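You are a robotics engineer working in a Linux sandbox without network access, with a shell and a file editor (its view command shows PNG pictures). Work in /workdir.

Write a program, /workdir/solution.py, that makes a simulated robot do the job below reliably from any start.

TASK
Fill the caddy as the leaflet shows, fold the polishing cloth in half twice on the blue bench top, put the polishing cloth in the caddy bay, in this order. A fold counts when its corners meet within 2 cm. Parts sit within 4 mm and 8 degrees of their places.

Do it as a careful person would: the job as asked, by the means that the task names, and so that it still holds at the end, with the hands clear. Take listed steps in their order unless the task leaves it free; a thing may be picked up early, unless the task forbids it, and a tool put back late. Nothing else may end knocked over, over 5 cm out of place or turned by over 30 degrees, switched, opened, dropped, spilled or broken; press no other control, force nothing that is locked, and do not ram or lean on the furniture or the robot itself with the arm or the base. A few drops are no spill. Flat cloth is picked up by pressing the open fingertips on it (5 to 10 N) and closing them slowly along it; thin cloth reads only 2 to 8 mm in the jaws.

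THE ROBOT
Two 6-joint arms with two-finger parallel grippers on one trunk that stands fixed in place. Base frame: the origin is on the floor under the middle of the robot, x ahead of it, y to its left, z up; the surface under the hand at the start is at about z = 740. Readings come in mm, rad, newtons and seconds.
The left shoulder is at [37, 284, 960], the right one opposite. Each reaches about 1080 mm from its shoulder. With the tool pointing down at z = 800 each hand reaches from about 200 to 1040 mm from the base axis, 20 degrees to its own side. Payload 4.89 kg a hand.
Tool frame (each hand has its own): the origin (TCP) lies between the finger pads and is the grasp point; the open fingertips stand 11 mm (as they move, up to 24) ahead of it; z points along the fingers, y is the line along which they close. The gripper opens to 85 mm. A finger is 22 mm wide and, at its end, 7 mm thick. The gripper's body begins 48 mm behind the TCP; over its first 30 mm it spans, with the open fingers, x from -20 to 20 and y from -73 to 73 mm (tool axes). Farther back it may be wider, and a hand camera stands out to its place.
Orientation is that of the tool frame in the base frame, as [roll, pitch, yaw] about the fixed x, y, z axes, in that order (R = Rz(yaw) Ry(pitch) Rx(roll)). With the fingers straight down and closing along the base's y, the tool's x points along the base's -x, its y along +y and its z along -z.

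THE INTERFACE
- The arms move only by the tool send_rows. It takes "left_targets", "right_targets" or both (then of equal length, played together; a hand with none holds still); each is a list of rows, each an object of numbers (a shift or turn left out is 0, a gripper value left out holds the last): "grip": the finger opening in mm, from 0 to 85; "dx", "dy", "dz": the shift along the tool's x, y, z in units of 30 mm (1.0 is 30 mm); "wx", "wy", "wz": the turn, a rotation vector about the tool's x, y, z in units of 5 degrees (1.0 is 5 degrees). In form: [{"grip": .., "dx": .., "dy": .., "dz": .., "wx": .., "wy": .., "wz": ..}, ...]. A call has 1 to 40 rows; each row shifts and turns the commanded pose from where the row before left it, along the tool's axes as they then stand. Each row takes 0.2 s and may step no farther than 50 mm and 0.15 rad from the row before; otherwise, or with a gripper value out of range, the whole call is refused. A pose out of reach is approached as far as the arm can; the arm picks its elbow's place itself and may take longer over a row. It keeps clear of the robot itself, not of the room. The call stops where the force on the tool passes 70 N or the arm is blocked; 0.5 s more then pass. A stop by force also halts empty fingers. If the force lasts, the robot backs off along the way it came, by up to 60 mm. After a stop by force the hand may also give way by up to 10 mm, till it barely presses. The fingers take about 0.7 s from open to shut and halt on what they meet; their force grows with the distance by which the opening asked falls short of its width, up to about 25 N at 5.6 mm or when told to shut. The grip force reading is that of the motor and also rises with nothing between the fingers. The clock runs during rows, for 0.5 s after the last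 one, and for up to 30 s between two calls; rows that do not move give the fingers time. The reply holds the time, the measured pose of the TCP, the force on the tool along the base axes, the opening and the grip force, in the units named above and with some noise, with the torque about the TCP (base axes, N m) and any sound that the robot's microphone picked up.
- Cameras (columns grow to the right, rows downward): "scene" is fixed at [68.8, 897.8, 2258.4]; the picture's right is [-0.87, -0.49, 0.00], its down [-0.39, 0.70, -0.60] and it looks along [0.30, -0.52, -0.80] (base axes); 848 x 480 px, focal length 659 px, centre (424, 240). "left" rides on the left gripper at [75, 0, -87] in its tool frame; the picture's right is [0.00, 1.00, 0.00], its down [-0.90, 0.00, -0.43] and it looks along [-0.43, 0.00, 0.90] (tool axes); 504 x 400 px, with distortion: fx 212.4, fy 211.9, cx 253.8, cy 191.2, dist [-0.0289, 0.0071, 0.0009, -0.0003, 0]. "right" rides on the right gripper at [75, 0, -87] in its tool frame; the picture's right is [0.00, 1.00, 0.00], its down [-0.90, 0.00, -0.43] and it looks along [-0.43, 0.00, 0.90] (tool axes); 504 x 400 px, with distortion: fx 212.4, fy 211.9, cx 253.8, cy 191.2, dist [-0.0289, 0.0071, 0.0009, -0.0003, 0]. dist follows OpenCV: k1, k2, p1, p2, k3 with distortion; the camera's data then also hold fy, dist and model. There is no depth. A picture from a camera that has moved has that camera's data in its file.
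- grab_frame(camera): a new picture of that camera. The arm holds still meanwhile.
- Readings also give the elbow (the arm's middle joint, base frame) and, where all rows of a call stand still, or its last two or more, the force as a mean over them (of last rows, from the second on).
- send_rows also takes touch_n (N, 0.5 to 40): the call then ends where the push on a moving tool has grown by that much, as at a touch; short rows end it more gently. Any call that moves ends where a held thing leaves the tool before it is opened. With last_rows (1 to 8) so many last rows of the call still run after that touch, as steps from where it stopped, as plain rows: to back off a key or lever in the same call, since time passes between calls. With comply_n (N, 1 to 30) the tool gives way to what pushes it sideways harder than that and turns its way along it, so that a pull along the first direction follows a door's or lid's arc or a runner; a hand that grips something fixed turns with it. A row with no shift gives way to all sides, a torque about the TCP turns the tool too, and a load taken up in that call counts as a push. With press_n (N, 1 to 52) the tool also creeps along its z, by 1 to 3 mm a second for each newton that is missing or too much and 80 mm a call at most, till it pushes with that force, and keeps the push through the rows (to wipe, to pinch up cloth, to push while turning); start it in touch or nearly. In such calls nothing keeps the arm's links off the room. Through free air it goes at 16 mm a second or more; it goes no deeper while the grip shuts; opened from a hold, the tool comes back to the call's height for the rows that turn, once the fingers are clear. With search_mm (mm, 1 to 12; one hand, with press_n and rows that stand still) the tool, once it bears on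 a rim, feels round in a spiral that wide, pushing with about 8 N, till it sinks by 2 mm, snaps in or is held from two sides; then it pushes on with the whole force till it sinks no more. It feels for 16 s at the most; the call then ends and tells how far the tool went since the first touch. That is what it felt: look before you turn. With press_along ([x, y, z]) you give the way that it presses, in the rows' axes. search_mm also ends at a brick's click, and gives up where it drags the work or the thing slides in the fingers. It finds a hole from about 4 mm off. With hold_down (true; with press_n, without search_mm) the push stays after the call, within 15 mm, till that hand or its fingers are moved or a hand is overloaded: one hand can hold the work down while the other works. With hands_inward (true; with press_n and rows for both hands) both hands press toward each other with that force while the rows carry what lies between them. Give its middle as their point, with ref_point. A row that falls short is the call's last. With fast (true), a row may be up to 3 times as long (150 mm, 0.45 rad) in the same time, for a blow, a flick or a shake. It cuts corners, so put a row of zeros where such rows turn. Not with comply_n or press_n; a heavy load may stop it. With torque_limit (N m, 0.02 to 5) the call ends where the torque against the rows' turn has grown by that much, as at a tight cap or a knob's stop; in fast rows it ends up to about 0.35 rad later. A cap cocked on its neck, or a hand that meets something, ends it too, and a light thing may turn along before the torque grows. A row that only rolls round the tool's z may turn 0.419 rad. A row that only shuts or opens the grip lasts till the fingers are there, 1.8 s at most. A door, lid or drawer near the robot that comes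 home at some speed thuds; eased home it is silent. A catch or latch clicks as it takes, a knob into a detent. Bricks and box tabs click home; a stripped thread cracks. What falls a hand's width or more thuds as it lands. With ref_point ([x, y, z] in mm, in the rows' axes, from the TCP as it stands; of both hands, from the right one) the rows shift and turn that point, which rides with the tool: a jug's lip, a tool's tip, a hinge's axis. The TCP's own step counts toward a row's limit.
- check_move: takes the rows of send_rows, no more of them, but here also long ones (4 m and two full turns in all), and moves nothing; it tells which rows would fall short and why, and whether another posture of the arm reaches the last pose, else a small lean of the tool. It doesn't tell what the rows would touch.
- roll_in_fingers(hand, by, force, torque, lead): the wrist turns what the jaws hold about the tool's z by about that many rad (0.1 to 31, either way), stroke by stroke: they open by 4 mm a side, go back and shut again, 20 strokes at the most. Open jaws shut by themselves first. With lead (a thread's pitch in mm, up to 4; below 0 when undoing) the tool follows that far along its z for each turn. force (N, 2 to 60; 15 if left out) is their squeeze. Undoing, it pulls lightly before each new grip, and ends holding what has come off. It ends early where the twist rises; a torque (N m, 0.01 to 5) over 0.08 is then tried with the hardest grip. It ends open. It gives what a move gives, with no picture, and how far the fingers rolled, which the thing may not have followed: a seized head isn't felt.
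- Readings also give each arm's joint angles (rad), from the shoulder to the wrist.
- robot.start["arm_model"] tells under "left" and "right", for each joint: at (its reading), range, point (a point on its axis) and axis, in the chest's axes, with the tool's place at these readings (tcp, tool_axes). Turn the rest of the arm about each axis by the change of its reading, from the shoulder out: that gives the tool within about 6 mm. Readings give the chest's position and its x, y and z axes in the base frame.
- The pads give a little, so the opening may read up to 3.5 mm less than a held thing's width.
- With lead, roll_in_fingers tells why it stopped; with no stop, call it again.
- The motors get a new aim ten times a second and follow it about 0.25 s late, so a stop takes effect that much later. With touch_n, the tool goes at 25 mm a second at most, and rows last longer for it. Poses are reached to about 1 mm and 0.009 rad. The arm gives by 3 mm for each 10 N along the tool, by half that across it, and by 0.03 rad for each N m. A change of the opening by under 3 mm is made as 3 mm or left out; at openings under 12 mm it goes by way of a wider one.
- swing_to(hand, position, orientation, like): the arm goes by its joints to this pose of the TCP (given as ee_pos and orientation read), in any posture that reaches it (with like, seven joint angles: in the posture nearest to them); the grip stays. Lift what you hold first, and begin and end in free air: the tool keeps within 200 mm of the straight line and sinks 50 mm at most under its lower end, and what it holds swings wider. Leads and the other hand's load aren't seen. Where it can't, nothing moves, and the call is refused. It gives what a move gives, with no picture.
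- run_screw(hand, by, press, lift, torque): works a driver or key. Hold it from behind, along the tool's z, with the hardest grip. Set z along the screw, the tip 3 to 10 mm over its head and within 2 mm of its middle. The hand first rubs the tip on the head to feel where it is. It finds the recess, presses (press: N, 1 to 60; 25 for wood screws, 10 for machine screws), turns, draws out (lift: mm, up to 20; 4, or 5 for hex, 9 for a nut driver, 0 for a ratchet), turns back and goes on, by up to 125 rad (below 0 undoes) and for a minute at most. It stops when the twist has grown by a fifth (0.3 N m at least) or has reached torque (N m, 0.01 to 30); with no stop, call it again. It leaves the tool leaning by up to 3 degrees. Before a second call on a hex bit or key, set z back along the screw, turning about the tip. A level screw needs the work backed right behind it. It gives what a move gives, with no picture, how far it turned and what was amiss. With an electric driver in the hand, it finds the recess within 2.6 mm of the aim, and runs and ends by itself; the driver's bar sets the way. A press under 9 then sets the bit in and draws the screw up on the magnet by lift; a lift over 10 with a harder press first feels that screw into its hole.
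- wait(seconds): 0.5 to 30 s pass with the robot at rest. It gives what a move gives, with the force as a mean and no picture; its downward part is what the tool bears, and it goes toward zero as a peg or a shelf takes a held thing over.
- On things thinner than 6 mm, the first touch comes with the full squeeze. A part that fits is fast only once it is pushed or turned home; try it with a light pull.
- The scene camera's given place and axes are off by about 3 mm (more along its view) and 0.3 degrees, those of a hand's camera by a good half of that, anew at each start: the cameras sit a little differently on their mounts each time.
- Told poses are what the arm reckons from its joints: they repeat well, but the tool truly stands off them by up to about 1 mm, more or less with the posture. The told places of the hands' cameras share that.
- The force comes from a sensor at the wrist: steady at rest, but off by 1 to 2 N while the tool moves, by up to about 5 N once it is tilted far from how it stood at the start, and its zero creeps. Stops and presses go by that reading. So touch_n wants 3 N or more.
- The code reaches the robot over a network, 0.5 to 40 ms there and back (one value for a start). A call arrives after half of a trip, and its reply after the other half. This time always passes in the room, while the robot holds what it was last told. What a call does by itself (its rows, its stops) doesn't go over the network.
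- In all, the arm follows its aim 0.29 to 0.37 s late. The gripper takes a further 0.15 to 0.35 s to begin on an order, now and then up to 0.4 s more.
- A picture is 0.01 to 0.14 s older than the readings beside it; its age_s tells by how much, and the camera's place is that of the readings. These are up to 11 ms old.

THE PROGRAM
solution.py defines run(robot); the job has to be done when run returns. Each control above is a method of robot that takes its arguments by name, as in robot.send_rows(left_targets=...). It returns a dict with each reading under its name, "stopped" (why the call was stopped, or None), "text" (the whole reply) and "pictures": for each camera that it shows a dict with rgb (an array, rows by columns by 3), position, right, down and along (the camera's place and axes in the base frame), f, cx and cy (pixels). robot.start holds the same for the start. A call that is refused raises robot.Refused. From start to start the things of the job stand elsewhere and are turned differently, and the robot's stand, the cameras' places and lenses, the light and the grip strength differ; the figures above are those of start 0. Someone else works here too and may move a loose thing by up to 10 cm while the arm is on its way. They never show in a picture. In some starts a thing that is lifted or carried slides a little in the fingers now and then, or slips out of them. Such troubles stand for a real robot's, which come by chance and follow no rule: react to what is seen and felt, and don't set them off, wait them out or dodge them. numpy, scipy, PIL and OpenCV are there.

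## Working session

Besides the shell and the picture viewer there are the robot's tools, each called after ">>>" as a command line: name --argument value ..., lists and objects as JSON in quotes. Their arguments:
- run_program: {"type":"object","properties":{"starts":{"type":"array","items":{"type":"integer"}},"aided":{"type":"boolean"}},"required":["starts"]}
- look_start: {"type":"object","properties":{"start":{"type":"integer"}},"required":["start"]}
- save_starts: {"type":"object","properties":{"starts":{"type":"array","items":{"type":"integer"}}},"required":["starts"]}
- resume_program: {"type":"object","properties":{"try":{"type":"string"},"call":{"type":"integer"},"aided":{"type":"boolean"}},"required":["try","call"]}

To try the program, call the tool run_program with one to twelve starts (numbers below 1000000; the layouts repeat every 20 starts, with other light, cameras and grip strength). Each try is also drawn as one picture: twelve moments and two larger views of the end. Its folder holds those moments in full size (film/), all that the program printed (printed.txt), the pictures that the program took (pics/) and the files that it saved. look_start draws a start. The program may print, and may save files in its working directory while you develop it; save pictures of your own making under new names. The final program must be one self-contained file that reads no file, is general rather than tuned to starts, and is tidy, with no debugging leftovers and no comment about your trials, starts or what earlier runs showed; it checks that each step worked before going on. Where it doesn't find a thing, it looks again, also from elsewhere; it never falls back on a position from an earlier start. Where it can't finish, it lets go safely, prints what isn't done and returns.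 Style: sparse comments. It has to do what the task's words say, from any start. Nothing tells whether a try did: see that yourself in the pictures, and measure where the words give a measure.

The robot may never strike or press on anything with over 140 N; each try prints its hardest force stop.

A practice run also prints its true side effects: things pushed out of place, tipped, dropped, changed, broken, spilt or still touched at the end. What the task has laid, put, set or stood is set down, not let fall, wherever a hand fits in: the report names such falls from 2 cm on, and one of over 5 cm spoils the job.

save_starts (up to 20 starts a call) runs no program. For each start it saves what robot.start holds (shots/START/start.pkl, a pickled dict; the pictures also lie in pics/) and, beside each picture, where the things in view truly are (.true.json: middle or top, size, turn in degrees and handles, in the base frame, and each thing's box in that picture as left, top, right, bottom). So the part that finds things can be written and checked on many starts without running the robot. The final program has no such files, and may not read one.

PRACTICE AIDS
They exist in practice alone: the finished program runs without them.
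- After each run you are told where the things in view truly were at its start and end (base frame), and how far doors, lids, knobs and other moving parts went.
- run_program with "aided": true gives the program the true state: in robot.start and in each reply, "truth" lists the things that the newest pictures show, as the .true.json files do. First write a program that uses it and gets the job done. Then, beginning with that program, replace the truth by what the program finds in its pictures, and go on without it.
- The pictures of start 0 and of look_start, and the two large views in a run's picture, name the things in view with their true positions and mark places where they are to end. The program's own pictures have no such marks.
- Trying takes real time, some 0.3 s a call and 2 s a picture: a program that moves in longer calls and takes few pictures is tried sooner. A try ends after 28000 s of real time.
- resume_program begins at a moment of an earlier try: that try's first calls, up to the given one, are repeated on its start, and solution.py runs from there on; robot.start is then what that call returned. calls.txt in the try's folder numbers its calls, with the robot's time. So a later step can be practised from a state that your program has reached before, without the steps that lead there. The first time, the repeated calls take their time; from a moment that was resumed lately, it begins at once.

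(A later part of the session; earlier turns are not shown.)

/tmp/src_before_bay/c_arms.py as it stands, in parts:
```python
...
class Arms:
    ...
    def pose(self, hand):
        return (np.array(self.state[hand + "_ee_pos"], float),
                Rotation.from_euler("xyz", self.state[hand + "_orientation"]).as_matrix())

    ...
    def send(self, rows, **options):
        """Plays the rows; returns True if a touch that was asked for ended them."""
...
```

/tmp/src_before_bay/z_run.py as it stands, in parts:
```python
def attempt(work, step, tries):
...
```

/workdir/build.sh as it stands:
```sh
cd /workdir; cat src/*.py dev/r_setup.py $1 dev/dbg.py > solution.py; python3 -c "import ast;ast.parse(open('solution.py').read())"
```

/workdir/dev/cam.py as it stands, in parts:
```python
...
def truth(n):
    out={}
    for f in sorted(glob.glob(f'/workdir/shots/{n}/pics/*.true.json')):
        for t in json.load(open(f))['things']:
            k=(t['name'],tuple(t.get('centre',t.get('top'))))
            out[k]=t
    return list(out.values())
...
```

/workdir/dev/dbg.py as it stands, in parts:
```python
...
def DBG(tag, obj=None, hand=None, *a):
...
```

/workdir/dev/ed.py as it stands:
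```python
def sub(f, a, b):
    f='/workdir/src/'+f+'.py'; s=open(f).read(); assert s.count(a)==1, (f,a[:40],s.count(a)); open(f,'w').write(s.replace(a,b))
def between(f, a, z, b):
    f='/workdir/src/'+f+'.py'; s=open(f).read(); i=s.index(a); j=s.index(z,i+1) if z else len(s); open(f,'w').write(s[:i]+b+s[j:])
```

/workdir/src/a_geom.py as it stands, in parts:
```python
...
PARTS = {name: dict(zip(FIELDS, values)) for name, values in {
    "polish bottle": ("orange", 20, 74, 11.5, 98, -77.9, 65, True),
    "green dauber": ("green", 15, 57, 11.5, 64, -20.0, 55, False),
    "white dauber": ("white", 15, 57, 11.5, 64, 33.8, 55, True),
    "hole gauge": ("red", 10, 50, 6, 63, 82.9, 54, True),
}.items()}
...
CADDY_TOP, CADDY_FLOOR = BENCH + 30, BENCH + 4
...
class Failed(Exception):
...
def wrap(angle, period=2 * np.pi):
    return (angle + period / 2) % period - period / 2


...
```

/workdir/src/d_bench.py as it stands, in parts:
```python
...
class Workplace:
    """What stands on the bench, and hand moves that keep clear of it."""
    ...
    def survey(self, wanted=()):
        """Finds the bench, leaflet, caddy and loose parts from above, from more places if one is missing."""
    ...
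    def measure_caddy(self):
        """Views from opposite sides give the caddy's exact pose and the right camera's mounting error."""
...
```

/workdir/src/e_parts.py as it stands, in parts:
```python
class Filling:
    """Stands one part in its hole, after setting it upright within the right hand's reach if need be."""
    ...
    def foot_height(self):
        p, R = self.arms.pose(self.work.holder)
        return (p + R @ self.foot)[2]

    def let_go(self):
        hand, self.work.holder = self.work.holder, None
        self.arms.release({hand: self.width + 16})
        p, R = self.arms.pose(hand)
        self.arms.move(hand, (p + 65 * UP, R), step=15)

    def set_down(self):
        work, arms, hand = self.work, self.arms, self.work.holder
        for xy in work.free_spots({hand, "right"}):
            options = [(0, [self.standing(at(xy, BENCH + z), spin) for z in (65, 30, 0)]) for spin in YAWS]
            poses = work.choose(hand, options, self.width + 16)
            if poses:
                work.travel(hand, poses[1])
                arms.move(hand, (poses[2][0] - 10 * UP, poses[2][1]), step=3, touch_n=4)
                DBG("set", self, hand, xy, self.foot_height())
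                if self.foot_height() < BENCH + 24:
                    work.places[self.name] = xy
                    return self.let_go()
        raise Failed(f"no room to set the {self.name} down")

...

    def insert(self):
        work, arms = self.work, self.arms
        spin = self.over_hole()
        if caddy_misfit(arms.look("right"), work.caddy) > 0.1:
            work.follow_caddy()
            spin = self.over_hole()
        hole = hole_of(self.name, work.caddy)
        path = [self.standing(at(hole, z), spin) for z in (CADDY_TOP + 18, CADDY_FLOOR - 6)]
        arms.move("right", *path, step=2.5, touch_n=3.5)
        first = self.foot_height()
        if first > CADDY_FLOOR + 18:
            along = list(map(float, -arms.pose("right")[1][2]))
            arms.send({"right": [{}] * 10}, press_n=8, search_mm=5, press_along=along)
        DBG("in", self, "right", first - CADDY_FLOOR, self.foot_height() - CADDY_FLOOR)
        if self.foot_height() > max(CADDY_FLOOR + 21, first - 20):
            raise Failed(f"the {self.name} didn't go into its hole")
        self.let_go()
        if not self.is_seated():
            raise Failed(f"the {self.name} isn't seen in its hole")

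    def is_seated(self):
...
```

>>> run_program --starts '[120,132,139,126,137,122,127,129,135,133]'

```text
start 120: the program ran to its end; ended at 375 s after 152 calls; force stops 0; side effects: none; picture: runs/059_start120/film.png
truly, at the start (base frame, mm): grey caddy middle [621.0, -315.0, 755.0], turned -143.0 degrees; polish bottle middle [828.0, -213.0, 789.0], turned -179.0 degrees; felt dauber middle [582.0, 395.0, 772.0], turned 178.0 degrees; felt dauber middle [685.0, 239.0, 772.0], turned -124.0 degrees; hole gauge middle [882.0, -277.0, 771.0], turned 75.0 degrees; polishing cloth middle [644.0, 53.0, 741.0], its own corners [[527.0, 245.0, 741.0], [455.0, -65.0, 741.0], [761.0, -134.0, 741.0], [834.0, 170.0, 742.0]], 99% lying open; blue bench top top [770.0, 0.0, 740.0], turned 90.0 degrees; caddy bay top [601.0, -290.0, 744.0], turned 37.0 degrees; leaflet middle [971.0, 0.0, 873.0], turned -91.0 degrees
truly, at the end (base frame, mm): grey caddy middle [621.0, -315.0, 755.0], turned -143.0 degrees; polish bottle middle [744.0, -347.0, 793.0], turned -157.0 degrees; felt dauber middle [698.0, -382.0, 776.0], turned -145.0 degrees; felt dauber middle [655.0, -414.0, 776.0], turned -86.0 degrees; hole gauge middle [617.0, -446.0, 775.0], turned 8.0 degrees; polishing cloth middle [604.0, -297.0, 748.0], its own corners [[595.0, -401.0, 748.0], [589.0, -398.0, 746.0], [592.0, -396.0, 745.0], [594.0, -397.0, 749.0]], 26% lying open; blue bench top top [770.0, 0.0, 740.0], turned 90.0 degrees; caddy bay top [601.0, -289.0, 744.0], turned 37.0 degrees

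start 132: the program ran to its end; ended at 368 s after 155 calls; force stops 0; side effects: none; picture: runs/059_start132/film.png
truly, at the start (base frame, mm): grey caddy middle [505.0, -255.0, 755.0], turned -19.0 degrees; polish bottle middle [760.0, -222.0, 789.0], turned 37.0 degrees; felt dauber middle [748.0, 405.0, 772.0], turned 113.0 degrees; felt dauber middle [432.0, 440.0, 772.0], turned 121.0 degrees; hole gauge middle [693.0, -194.0, 771.0], turned 157.0 degrees; polishing cloth middle [508.0, 136.0, 741.0], its own corners [[351.0, 296.0, 741.0], [351.0, -22.0, 741.0], [665.0, -20.0, 741.0], [667.0, 293.0, 742.0]], 97% lying open; blue bench top top [620.0, 50.0, 740.0], turned 90.0 degrees; caddy bay top [494.0, -285.0, 744.0], turned 161.0 degrees; leaflet middle [859.0, 50.0, 873.0], turned -90.0 degrees
truly, at the end (base frame, mm): grey caddy middle [505.0, -255.0, 755.0], turned -19.0 degrees; polish bottle middle [466.0, -134.0, 793.0], turned 92.0 degrees; felt dauber middle [520.0, -153.0, 776.0], turned 94.0 degrees; felt dauber middle [570.0, -171.0, 776.0], turned 103.0 degrees; hole gauge middle [617.0, -188.0, 775.0], turned 150.0 degrees; polishing cloth middle [495.0, -279.0, 747.0], its own corners [[585.0, -229.0, 748.0], [586.0, -226.0, 747.0], [585.0, -228.0, 745.0], [584.0, -232.0, 750.0]], 26% lying open; caddy bay top [494.0, -285.0, 744.0], turned 161.0 degrees

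start 139: the program ran to its end; ended at 408 s after 161 calls; force stops 0; side effects: none; picture: runs/059_start139/film.png
truly, at the start (base frame, mm): grey caddy middle [564.0, -167.0, 755.0], turned -99.0 degrees; polish bottle middle [844.0, -149.0, 789.0], turned -124.0 degrees; felt dauber middle [785.0, 316.0, 772.0], turned -121.0 degrees; felt dauber middle [568.0, 418.0, 772.0], turned 7.0 degrees; hole gauge middle [760.0, -97.0, 771.0], turned -125.0 degrees; polishing cloth middle [566.0, 143.0, 741.0], its own corners [[446.0, 333.0, 741.0], [379.0, 22.0, 741.0], [686.0, -42.0, 741.0], [754.0, 263.0, 742.0]], 99% lying open; blue bench top top [720.0, 100.0, 740.0], turned 90.0 degrees; caddy bay top [532.0, -162.0, 744.0], turned 81.0 degrees
truly, at the end (base frame, mm): grey caddy middle [568.0, -164.0, 755.0], turned -100.0 degrees; polish bottle middle [682.0, -104.0, 793.0], turned -133.0 degrees; felt dauber middle [672.0, -163.0, 776.0], turned -42.0 degrees; felt dauber middle [662.0, -216.0, 776.0], turned 88.0 degrees; hole gauge middle [654.0, -263.0, 775.0], turned -43.0 degrees; polishing cloth middle [539.0, -163.0, 747.0], its own corners [[608.0, -243.0, 748.0], [599.0, -243.0, 746.0], [602.0, -242.0, 745.0], [603.0, -242.0, 750.0]], 26% lying open; blue bench top top [720.0, 100.0, 740.0], turned 90.0 degrees; caddy bay top [536.0, -159.0, 744.0], turned 80.0 degrees

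start 126: the program ran to its end; ended at 424 s after 190 calls; force stops 0; side effects: none; picture: runs/059_start126/film.png
truly, at the start (base frame, mm): grey caddy middle [447.0, -310.0, 755.0], turned -89.0 degrees; polish bottle middle [712.0, -260.0, 789.0], turned 13.0 degrees; felt dauber middle [549.0, 336.0, 772.0], turned 166.0 degrees; felt dauber middle [614.0, 239.0, 772.0], turned -87.0 degrees; hole gauge middle [621.0, -276.0, 771.0], turned -91.0 degrees; polishing cloth middle [553.0, 57.0, 741.0], its own corners [[442.0, 253.0, 741.0], [360.0, -55.0, 741.0], [664.0, -133.0, 741.0], [746.0, 168.0, 742.0]], 99% lying open; blue bench top top [620.0, 0.0, 740.0], turned 90.0 degrees; caddy bay top [414.0, -311.0, 744.0], turned 91.0 degrees; leaflet middle [851.0, 86.0, 873.0], turned -89.0 degrees
truly, at the end (base frame, mm): grey caddy middle [447.0, -310.0, 755.0], turned -89.0 degrees; polish bottle middle [545.0, -231.0, 793.0], turned 102.0 degrees; felt dauber middle [547.0, -289.0, 776.0], turned 79.0 degrees; felt dauber middle [547.0, -343.0, 776.0], turned -85.0 degrees; hole gauge middle [548.0, -392.0, 775.0], turned 173.0 degrees; polishing cloth middle [425.0, -314.0, 748.0], its own corners [[506.0, -381.0, 747.0], [505.0, -381.0, 746.0], [502.0, -383.0, 745.0], [505.0, -380.0, 750.0]], 26% lying open; blue bench top top [620.0, 0.0, 740.0], turned 90.0 degrees; caddy bay top [414.0, -311.0, 744.0], turned 91.0 degrees
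trouble: stopped in row 7 (right hand): the held thing left the tool; the commanded pose is now the measured one

start 137: the program ran to its end; ended at 439 s after 160 calls; force stops 0; side effects: none; picture: runs/059_start137/film.png
truly, at the start (base frame, mm): grey caddy middle [449.0, -342.0, 755.0], turned -79.0 degrees; polish bottle middle [678.0, -411.0, 789.0], turned -29.0 degrees; felt dauber middle [630.0, 234.0, 772.0], turned 22.0 degrees; felt dauber middle [702.0, 299.0, 772.0], turned -156.0 degrees; hole gauge middle [697.0, -191.0, 771.0], turned -159.0 degrees; polishing cloth middle [525.0, -1.0, 741.0], its own corners [[403.0, 188.0, 741.0], [338.0, -123.0, 741.0], [646.0, -185.0, 741.0], [712.0, 121.0, 742.0]], 99% lying open; blue bench top top [620.0, -50.0, 740.0], turned 90.0 degrees; caddy bay top [417.0, -348.0, 744.0], turned 101.0 degrees; leaflet middle [844.0, -66.0, 873.0], turned -93.0 degrees
truly, at the end (base frame, mm): grey caddy middle [455.0, -322.0, 755.0], turned -81.0 degrees; polish bottle middle [542.0, -228.0, 793.0], turned 12.0 degrees; felt dauber middle [552.0, -286.0, 776.0], turned 0.0 degrees; felt dauber middle [560.0, -339.0, 776.0], turned 124.0 degrees; hole gauge middle [567.0, -387.0, 775.0], turned -162.0 degrees; polishing cloth middle [424.0, -329.0, 747.0], its own corners [[511.0, -387.0, 748.0], [506.0, -391.0, 747.0], [505.0, -390.0, 745.0], [509.0, -386.0, 750.0]], 26% lying open; blue bench top top [620.0, -50.0, 740.0], turned 90.0 degrees; caddy bay top [423.0, -327.0, 744.0], turned 99.0 degrees

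start 122: the program ran to its end; ended at 425 s after 154 calls; force stops 0; side effects: none; picture: runs/059_start122/film.png
truly, at the start (base frame, mm): grey caddy middle [754.0, -399.0, 755.0], turned 88.0 degrees; polish bottle middle [827.0, -137.0, 789.0], turned 21.0 degrees; felt dauber middle [794.0, 311.0, 772.0], turned 8.0 degrees; felt dauber middle [867.0, 311.0, 772.0], turned 19.0 degrees; hole gauge middle [715.0, -220.0, 771.0], turned -31.0 degrees; polishing cloth middle [750.0, 79.0, 741.0], its own corners [[620.0, 263.0, 741.0], [569.0, -51.0, 741.0], [879.0, -100.0, 741.0], [932.0, 209.0, 742.0]], 99% lying open; blue bench top top [820.0, 50.0, 740.0], turned 90.0 degrees; caddy bay top [786.0, -401.0, 744.0], turned -92.0 degrees
truly, at the end (base frame, mm): grey caddy middle [754.0, -398.0, 755.0], turned 87.0 degrees; polish bottle middle [651.0, -472.0, 793.0], turned 49.0 degrees; felt dauber middle [654.0, -412.0, 776.0], turned 98.0 degrees; felt dauber middle [655.0, -359.0, 776.0], turned 106.0 degrees; hole gauge middle [659.0, -310.0, 775.0], turned -32.0 degrees; polishing cloth middle [774.0, -396.0, 747.0], its own corners [[701.0, -323.0, 748.0], [705.0, -318.0, 747.0], [704.0, -323.0, 745.0], [705.0, -325.0, 750.0]], 27% lying open; blue bench top top [820.0, 50.0, 740.0], turned 90.0 degrees; caddy bay top [787.0, -400.0, 744.0], turned -93.0 degrees

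start 127: the program ran to its end; ended at 377 s after 154 calls; force stops 0; side effects: none; picture: runs/059_start127/film.png
truly, at the start (base frame, mm): grey caddy middle [599.0, -231.0, 755.0], turned -62.0 degrees; polish bottle middle [901.0, -98.0, 789.0], turned 137.0 degrees; felt dauber middle [763.0, 364.0, 772.0], turned -79.0 degrees; felt dauber middle [840.0, 361.0, 772.0], turned -126.0 degrees; hole gauge middle [797.0, -82.0, 771.0], turned -82.0 degrees; polishing cloth middle [644.0, 174.0, 741.0], its own corners [[528.0, 367.0, 741.0], [454.0, 58.0, 741.0], [759.0, -14.0, 741.0], [835.0, 290.0, 742.0]], 99% lying open; blue bench top top [770.0, 100.0, 740.0], turned 90.0 degrees; caddy bay top [570.0, -247.0, 744.0], turned 118.0 degrees; leaflet middle [987.0, 161.0, 873.0], turned -93.0 degrees
truly, at the end (base frame, mm): grey caddy middle [600.0, -234.0, 755.0], turned -63.0 degrees; polish bottle middle [653.0, -118.0, 793.0], turned 151.0 degrees; felt dauber middle [681.0, -170.0, 776.0], turned -142.0 degrees; felt dauber middle [705.0, -219.0, 776.0], turned 172.0 degrees; hole gauge middle [727.0, -261.0, 775.0], turned -86.0 degrees; polishing cloth middle [581.0, -250.0, 748.0], its own corners [[684.0, -277.0, 748.0], [678.0, -279.0, 747.0], [674.0, -281.0, 745.0], [679.0, -274.0, 750.0]], 27% lying open; blue bench top top [770.0, 100.0, 740.0], turned 90.0 degrees; caddy bay top [571.0, -248.0, 744.0], turned 117.0 degrees

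start 129: the program ran to its end; ended at 349 s after 140 calls; force stops 0; side effects: none; picture: runs/059_start129/film.png
truly, at the start (base frame, mm): grey caddy middle [482.0, -293.0, 755.0], turned -84.0 degrees; polish bottle middle [691.0, -334.0, 789.0], turned 14.0 degrees; felt dauber middle [458.0, 277.0, 772.0], turned -20.0 degrees; felt dauber middle [711.0, 218.0, 772.0], turned 33.0 degrees; hole gauge middle [719.0, -419.0, 771.0], turned 155.0 degrees; polishing cloth middle [602.0, 13.0, 741.0], its own corners [[479.0, 202.0, 741.0], [417.0, -110.0, 741.0], [724.0, -170.0, 741.0], [790.0, 135.0, 742.0]], 99% lying open; blue bench top top [670.0, -50.0, 740.0], turned 90.0 degrees; caddy bay top [450.0, -296.0, 744.0], turned 96.0 degrees; leaflet middle [874.0, -103.0, 873.0], turned -88.0 degrees
truly, at the end (base frame, mm): grey caddy middle [482.0, -293.0, 755.0], turned -84.0 degrees; polish bottle middle [574.0, -205.0, 793.0], turned 35.0 degrees; felt dauber middle [580.0, -262.0, 776.0], turned -6.0 degrees; felt dauber middle [586.0, -317.0, 776.0], turned -50.0 degrees; hole gauge middle [591.0, -366.0, 775.0], turned 161.0 degrees; polishing cloth middle [456.0, -292.0, 747.0], its own corners [[540.0, -355.0, 748.0], [539.0, -357.0, 747.0], [536.0, -356.0, 745.0], [536.0, -352.0, 750.0]], 26% lying open; blue bench top top [670.0, -50.0, 740.0], turned 90.0 degrees; caddy bay top [450.0, -296.0, 744.0], turned 96.0 degrees

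start 135: the program ran to its end; ended at 353 s after 140 calls; force stops 0; side effects: none; picture: runs/059_start135/film.png
truly, at the start (base frame, mm): grey caddy middle [553.0, -351.0, 755.0], turned -168.0 degrees; polish bottle middle [747.0, -467.0, 789.0], turned 37.0 degrees; felt dauber middle [650.0, 376.0, 772.0], turned 98.0 degrees; felt dauber middle [632.0, 256.0, 772.0], turned -25.0 degrees; hole gauge middle [739.0, -238.0, 771.0], turned -180.0 degrees; polishing cloth middle [652.0, 11.0, 741.0], its own corners [[532.0, 201.0, 741.0], [464.0, -109.0, 741.0], [772.0, -174.0, 741.0], [840.0, 131.0, 742.0]], 100% lying open; blue bench top top [720.0, -50.0, 740.0], turned 90.0 degrees; caddy bay top [546.0, -320.0, 744.0], turned 12.0 degrees
truly, at the end (base frame, mm): grey caddy middle [556.0, -348.0, 755.0], turned -168.0 degrees; polish bottle middle [654.0, -429.0, 793.0], turned 2.0 degrees; felt dauber middle [597.0, -443.0, 776.0], turned 110.0 degrees; felt dauber middle [544.0, -455.0, 776.0], turned 32.0 degrees; hole gauge middle [497.0, -465.0, 775.0], turned 179.0 degrees; polishing cloth middle [552.0, -326.0, 748.0], its own corners [[500.0, -417.0, 748.0], [492.0, -409.0, 747.0], [494.0, -407.0, 745.0], [500.0, -415.0, 750.0]], 27% lying open; blue bench top top [720.0, -50.0, 740.0], turned 90.0 degrees; caddy bay top [549.0, -317.0, 744.0], turned 12.0 degrees

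start 133: the program ran to its end; ended at 364 s after 141 calls; force stops 0; side effects: none; picture: runs/059_start133/film.png
truly, at the start (base frame, mm): grey caddy middle [558.0, -399.0, 755.0], turned 39.0 degrees; polish bottle middle [814.0, -303.0, 789.0], turned 77.0 degrees; felt dauber middle [646.0, 218.0, 772.0], turned -90.0 degrees; felt dauber middle [720.0, 272.0, 772.0], turned -116.0 degrees; hole gauge middle [790.0, -239.0, 771.0], turned -109.0 degrees; polishing cloth middle [604.0, 25.0, 741.0], its own corners [[479.0, 212.0, 741.0], [420.0, -101.0, 741.0], [729.0, -157.0, 741.0], [789.0, 150.0, 742.0]], 99% lying open; blue bench top top [720.0, -50.0, 740.0], turned 90.0 degrees; caddy bay top [578.0, -424.0, 744.0], turned -141.0 degrees
truly, at the end (base frame, mm): grey caddy middle [559.0, -400.0, 755.0], turned 37.0 degrees; polish bottle middle [437.0, -366.0, 793.0], turned 45.0 degrees; felt dauber middle [483.0, -332.0, 776.0], turned -22.0 degrees; felt dauber middle [526.0, -300.0, 776.0], turned -84.0 degrees; hole gauge middle [565.0, -270.0, 775.0], turned -104.0 degrees; polishing cloth middle [577.0, -413.0, 747.0], its own corners [[584.0, -310.0, 748.0], [592.0, -310.0, 748.0], [590.0, -312.0, 746.0], [587.0, -311.0, 751.0]], 27% lying open; blue bench top top [720.0, -50.0, 740.0], turned 90.0 degrees; caddy bay top [579.0, -426.0, 744.0], turned -143.0 degrees
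```

View /workdir/runs/059_start137/film.png

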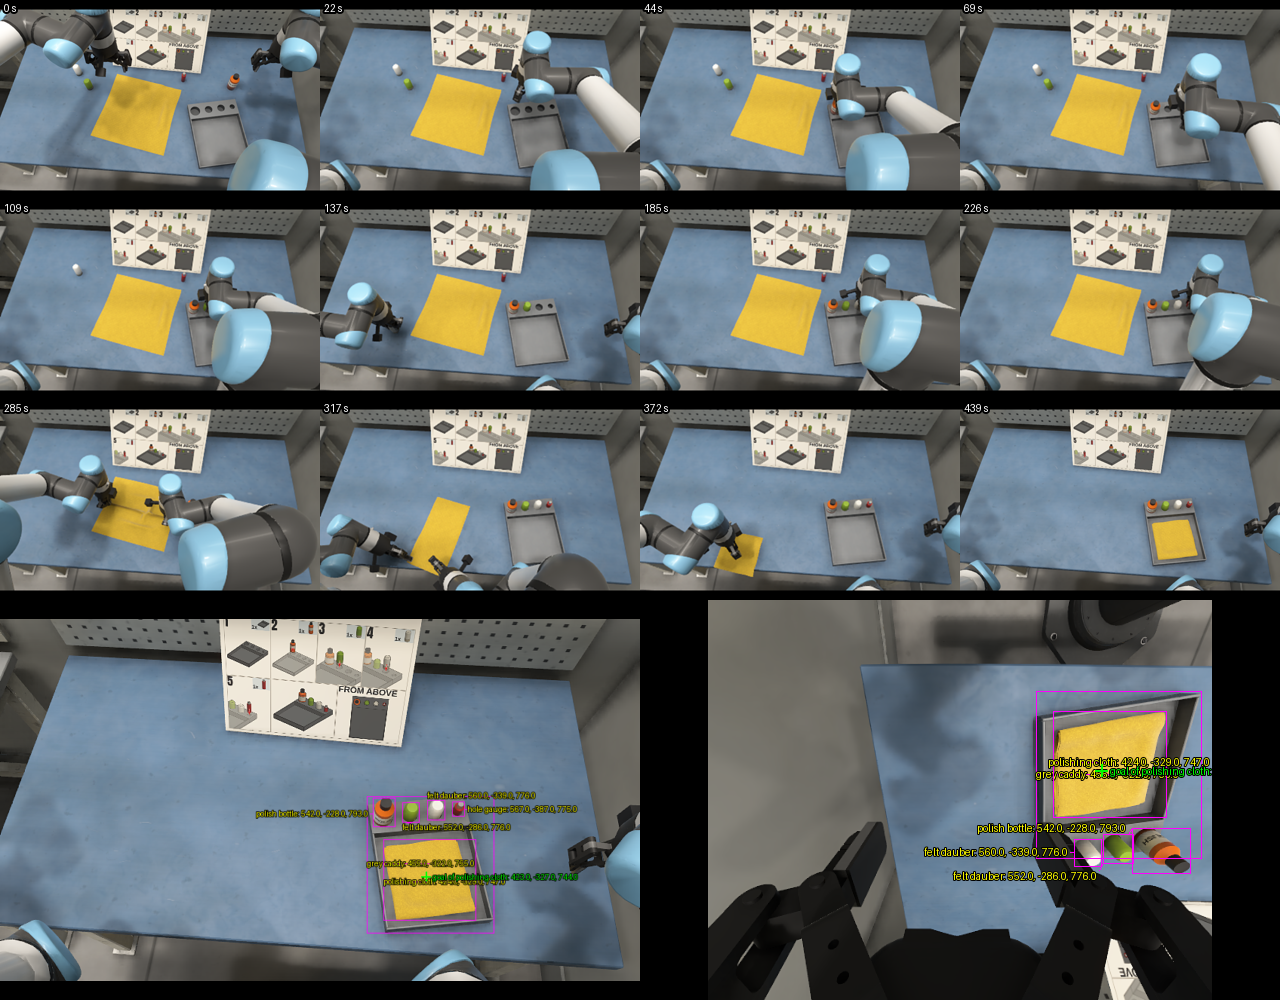

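```bash
cd /workdir; grep -n "search" runs/059_start*/calls.txt | cut -c1-220 | head -40; ls runs/059_start137 runs/059_start137/film
```

```text
runs/059_start137:
calls.txt
film
film.png
pics
printed.txt
solution.py

runs/059_start137/film:
00_0s.png
01_22s.png
02_44s.png
03_69s.png
04_109s.png
05_137s.png
06_185s.png
07_226s.png
08_285s.png
09_317s.png
10_372s.png
11_439s.png
```

```bash
cd /workdir; cmp solution.py sol_v2.py && echo same; sed -n 1,100p runs/059_start137/calls.txt | cut -c1-110; awk 'length>120 {print FILENAME": "FNR": "length}' solution.py
```

```text
same
1 3.1 s send_rows
2 3.1 s grab_frame
3 3.1 s grab_frame
4 5.8 s send_rows
5 5.8 s grab_frame
6 5.9 s grab_frame
7 10.5 s send_rows
8 14.3 s send_rows
9 14.3 s grab_frame
10 16.7 s send_rows
11 16.7 s grab_frame
12 22.1 s send_rows
13 22.2 s grab_frame
14 25.1 s send_rows
15 25.1 s grab_frame
16 27.1 s send_rows
17 27.1 s grab_frame
18 30.8 s send_rows
19 32.9 s send_rows
20 36.3 s send_rows
21 36.4 s grab_frame
22 38.7 s send_rows
23 38.7 s grab_frame
24 41.0 s send_rows
25 44.2 s send_rows
26 63.5 s send_rows
27 65.3 s send_rows
28 66.9 s send_rows
29 69.2 s send_rows
30 69.2 s grab_frame
31 74.1 s send_rows
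32 74.1 s grab_frame
33 76.1 s send_rows
34 76.1 s grab_frame
35 78.8 s send_rows
36 80.2 s send_rows
37 86.5 s send_rows
38 86.5 s grab_frame
39 89.8 s send_rows
40 108.9 s send_rows
41 110.5 s send_rows
42 112.2 s send_rows
43 114.4 s send_rows
44 114.4 s grab_frame
45 119.1 s send_rows
46 123.1 s send_rows
47 123.1 s grab_frame
48 125.2 s send_rows
49 125.2 s grab_frame
50 128.1 s send_rows
51 130.1 s send_rows
52 134.4 s send_rows
53 137.5 s send_rows
54 138.7 s send_rows
55 140.3 s send_rows
56 143.4 s send_rows
57 148.9 s send_rows
58 148.9 s grab_frame
59 150.9 s send_rows
60 150.9 s grab_frame
61 153.6 s send_rows
62 155.7 s send_rows
63 162.5 s send_rows
64 162.5 s grab_frame
65 165.7 s send_rows
66 184.9 s send_rows
67 186.5 s send_rows
68 188.2 s send_rows
69 190.4 s send_rows
70 190.4 s grab_frame
71 193.6 s send_rows
72 193.6 s grab_frame
73 195.6 s send_rows
74 195.6 s grab_frame
75 198.2 s send_rows
76 200.3 s send_rows
77 203.9 s send_rows
78 204.0 s grab_frame
79 207.1 s send_rows
80 226.2 s send_rows
81 227.8 s send_rows
82 229.4 s send_rows
83 232.3 s send_rows
84 232.3 s grab_frame
85 235.8 s send_rows
86 235.9 s grab_frame
87 240.2 s send_rows
88 244.4 s send_rows
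89 244.4 s grab_frame
90 250.9 s send_rows
91 250.9 s grab_frame
92 256.7 s send_rows
93 256.7 s check_move
94 256.8 s check_move
95 256.8 s check_move
96 256.8 s check_move
97 256.8 s check_move
98 256.9 s check_move
99 256.9 s check_move
100 262.1 s send_rows
solution.py: 823: 126
solution.py: 1021: 123
solution.py: 1046: 122
solution.py: 1098: 126
solution.py: 1195: 121
solution.py: 1196: 125
solution.py: 1203: 123
```

```bash
cd /workdir && cat > dev/unused.py <<'E'
import ast,re
src=open('/workdir/solution.py').read(); t=ast.parse(src)
for f in ast.walk(t):
    if isinstance(f,(ast.FunctionDef,)):
        st={n.id for n in ast.walk(f) if isinstance(n,ast.Name) and isinstance(n.ctx,ast.Store)}|{a.arg for a in f.args.args}
        ld={n.id for n in ast.walk(f) if isinstance(n,ast.Name) and isinstance(n.ctx,ast.Load)}
        u=st-ld-{'_'}
        if u: print(f.name,'unused',u)
        if len(re.findall(r'\b'+f.name+r'\b',src))<2: print('never called',f.name)
for n in t.body:
    names=[]
    if isinstance(n,ast.Assign): names=[m.id for m in ast.walk(n.targets[0]) if isinstance(m,ast.Name)]
    if isinstance(n,(ast.Import,ast.ImportFrom)): names=[a.asname or a.name for a in n.names]
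    for m in names:
        if len(re.findall(r'\b'+m+r'\b',src))<2: print('unused global',m)
st={n.attr for n in ast.walk(t) if isinstance(n,ast.Attribute) and isinstance(n.ctx,ast.Store)}
ld={n.attr for n in ast.walk(t) if isinstance(n,ast.Attribute) and isinstance(n.ctx,ast.Load)}
print('attrs',st-ld)
E
python3 dev/unused.py; grep -n '#' solution.py
```

```text
sample unused {'self'}
attrs set()
18:# In the leaflet's order. hole: place along the caddy's row; grasp: TCP height over the part's foot;
19:# warm_foot: whether the foot is less blue than the top.
860:        # Taken too steeply to be stood up, a lying part is first laid where there is more room.
968:        # The jaws shut like shears: the upper fingertip stays level while the lower one rises straight up.
```

```bash
cd /workdir && python3 - <<'E'
exec(open('dev/ed.py').read())
between('e_parts','        first = self.foot_height()\n','        self.let_go()\n        if not self.is_seated():','''        self.ease_in()
''')
sub('e_parts','    def insert(self):\n','''    def ease_in(self):
        """Presses lightly on a part that has caught in its hole, and feels for the hole if it stands on the rim."""
        first, along = self.foot_height(), list(map(float, -self.arms.pose("right")[1][2]))
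        home = max(CADDY_FLOOR + 18, first - 20)
        for feel in ({}, {"search_mm": 5}):
            if self.foot_height() > home:
                self.arms.send({"right": [{}] * 10}, press_n=8, press_along=along, **feel)
                DBG("in", self, "right", len(feel), first - CADDY_FLOOR, self.foot_height() - CADDY_FLOOR, np.array(self.arms.state["right_force"]))
        if self.foot_height() > max(CADDY_FLOOR + 21, home):
            raise Failed(f"the {self.name} didn't go into its hole")

    def insert(self):
''')
E
cat dev/dbg.py dev/r_setup.py; ls dev/r_*
```

```text
import pickle
np.set_printoptions(precision=1, suppress=True, linewidth=200)
class Spy:
    def __init__(s, robot): s.r, s.start, s.Refused, s.n, s.truth = robot, robot.start, robot.Refused, 0, {}; s.note(robot.start); s.calls = 0; s.state = robot.start
    def note(s, r):
        t = r.get("truth") or []
        if isinstance(t, dict): t = t["things"]
        for k in {x["name"] for x in t}: s.truth[k] = [x for x in t if x["name"] == k]
        return r
    def send_rows(s, **k):
        s.calls += 1; r = s.state = s.note(s.r.send_rows(**k))
        odd = [l[:170] for l in r["text"].split("\n") if "short" in l or "sound" in l or "heard" in l]
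        if "left the tool" in (r["stopped"] or ""):
            h = "left" if "left hand" in r["stopped"] else "right"; r["stopped"] = f"left the tool @{s.calls} {h[0]}{ints(r[h + '_ee_pos'])}"
        elif odd or (r["stopped"] and "as was asked" not in r["stopped"] and "it sank" not in r["stopped"]): print(f"  ! call {s.calls}", (r["stopped"] or "")[:120], odd)
        return r
    def check_move(s, **k):
        s.calls += 1; r = s.r.check_move(**k); s.why = [str(r[k])[:110] for k in r if "fall short" in k]; return r
    def grab_frame(s, camera):
        s.calls += 1; r = s.note(s.r.grab_frame(camera=camera)); s.n += 1
        pickle.dump({**r, "state": s.state, "known": dict(s.truth)}, open(f"snap{s.calls:03d}_{camera}.pkl", "wb")); return r
def fmt(a): return " ".join(f"{x:.2f}" if isinstance(x, float) else str(x) for x in a)
def ints(a): return str(np.round(a).astype(int).tolist()).replace(" ", "")
QUIET = {"in", "cloth", "pinch", "strip", "stack", "scooped", "laid", "fold1", "stow plan"}
def own(): return np.array(SPY.truth["polishing cloth"][0]["own_corners"])
def DBG(tag, obj=None, hand=None, *a):
    extra = ""
    if tag == "cloth": SPY.idx = [0, 3, 1, 2]
    if tag in QUIET: return
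    if tag == "follow" and a[0] - a[1] > 0.55 and np.abs(a[2]).max() < 6: return
    if tag == "set" or (tag == "in" and a[0] < 15): return
    if tag == "no":
        SPY.no = getattr(SPY, "no", 0) + 1
        if SPY.no % 6 != 1: return
    if isinstance(obj, Filling):
        p, R = obj.arms.pose(hand); T = SPY.truth.get("felt dauber" if "dauber" in obj.name else obj.name)
        if T and tag != "pre":
            t = min(T, key=lambda t: apart(t["centre"], p)); extra = f"{ints(R.T @ (t['centre'] - p))} t{t['tilt']}"
    if isinstance(obj, Folding) and SPY.truth:
        o = own()
        if tag == "cloth":
            m = np.mean(a[0], 0); SPY.idx = [int(np.argmin([apart(c, q) for q in o])) for c in m[[0, 3, 1, 2]]]
            a = [ints(m[[0, 3, 1, 2]] - o[SPY.idx, :2]), int(np.abs(a[0][0] - a[0][1]).max())]
        else:
            o = o[getattr(SPY, "idx", slice(None))]; r = spun(o[:, :2] - o[2:, :2].mean(0), -obj.yaw)
            if tag == "fold1": extra = f"near {ints(r[1] - r[0])} far {ints(r[3] - r[2])} hem {ints(o[:2].mean(0) - at(obj.corner, 740))}"
            elif tag == "strip": a = [a[0], ints(a[1] - o[:2, :2].mean(0)), ints(a[2] - o[:2, :2].mean(0)), ints(a[3] - o[2:, :2].mean(0))]
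            elif tag in ("scooped", "laid", "scooped4"):
                p, R = obj.arms.pose("right"); extra = f"o{obj.arms.opening('right')} jaw {ints((o[:4 if '4' in tag else 2] - p) @ R - [0, 0, 24])}"
                if tag == "laid": a = ["far moved", ints(spun(o[2:, :2].mean(0) - a[0], -obj.yaw))]
            else:
                if tag == "stack": a = [ints(a[0]), ints(a[1] - o[:, :2].mean(0))]
                extra = f"a{ints(r[:, 0])} b{ints(r[:, 1])} z{ints(o[:, 2] - 740)} S {max(np.linalg.norm(p - q) for p in o for q in o):.0f} top {SPY.truth['polishing cloth'][0]['top_z']}"
    elif tag == "cloth": a = []
    print(f"[{SPY.calls}] {tag}", fmt(a), extra, end="; " if isinstance(obj, Filling) else "\n")
_run = run
def run(robot):
    global SPY
    SPY = Spy(robot)
    _run(SPY)

def setup(robot):
    work = Workplace(robot); f = Folding(work); robot.grab_frame("scene"); T = robot.truth
    c = T["grey caddy"][0]; b = T["blue bench top"][0]["top"]
    work.caddy = np.r_[c["centre"][:2], np.radians(c["yaw"])]; work.seated = list(PARTS)
    f.edge = b[0] - 350; work.bench = np.array([[f.edge, b[1] - 650], [f.edge + 700, b[1] + 650]]); work.leaflet = np.array([f.edge + 485, b[1], 0])
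    o = own(); SPY.idx = [0, 3, 1, 2]; f.length = f.width = 322
    f.corner, f.yaw = o[0, :2], heading(o[1] - o[0])
    return work, f
dev/r_drop.py
dev/r_drop2.py
dev/r_lay.py
dev/r_move.py
dev/r_scoop.py
dev/r_scoop2.py
dev/r_settle.py
dev/r_setup.py
dev/r_show.py
dev/r_stow.py
dev/r_x.py
```

```bash
cd /workdir && sed -i 's/DBG("in", self/DBG("ease", self/' src/e_parts.py && cat > dev/r_fill.py <<'E'

def run(robot):
    work = Workplace(robot)
    work.survey(); work.measure_caddy()
    c = robot.truth["grey caddy"][0]; print("caddy err", work.caddy[:2] - c["centre"][:2], round(np.degrees(wrap(work.caddy[2] - np.radians(c["yaw"]))), 2))
    for name in PARTS:
        before = work.caddy.copy()
        attempt(work, Filling(work, name).run, 7)
        print("moved", (work.caddy - before)[:2])
E
sh build.sh dev/r_fill.py
```

```text
(no output)
```

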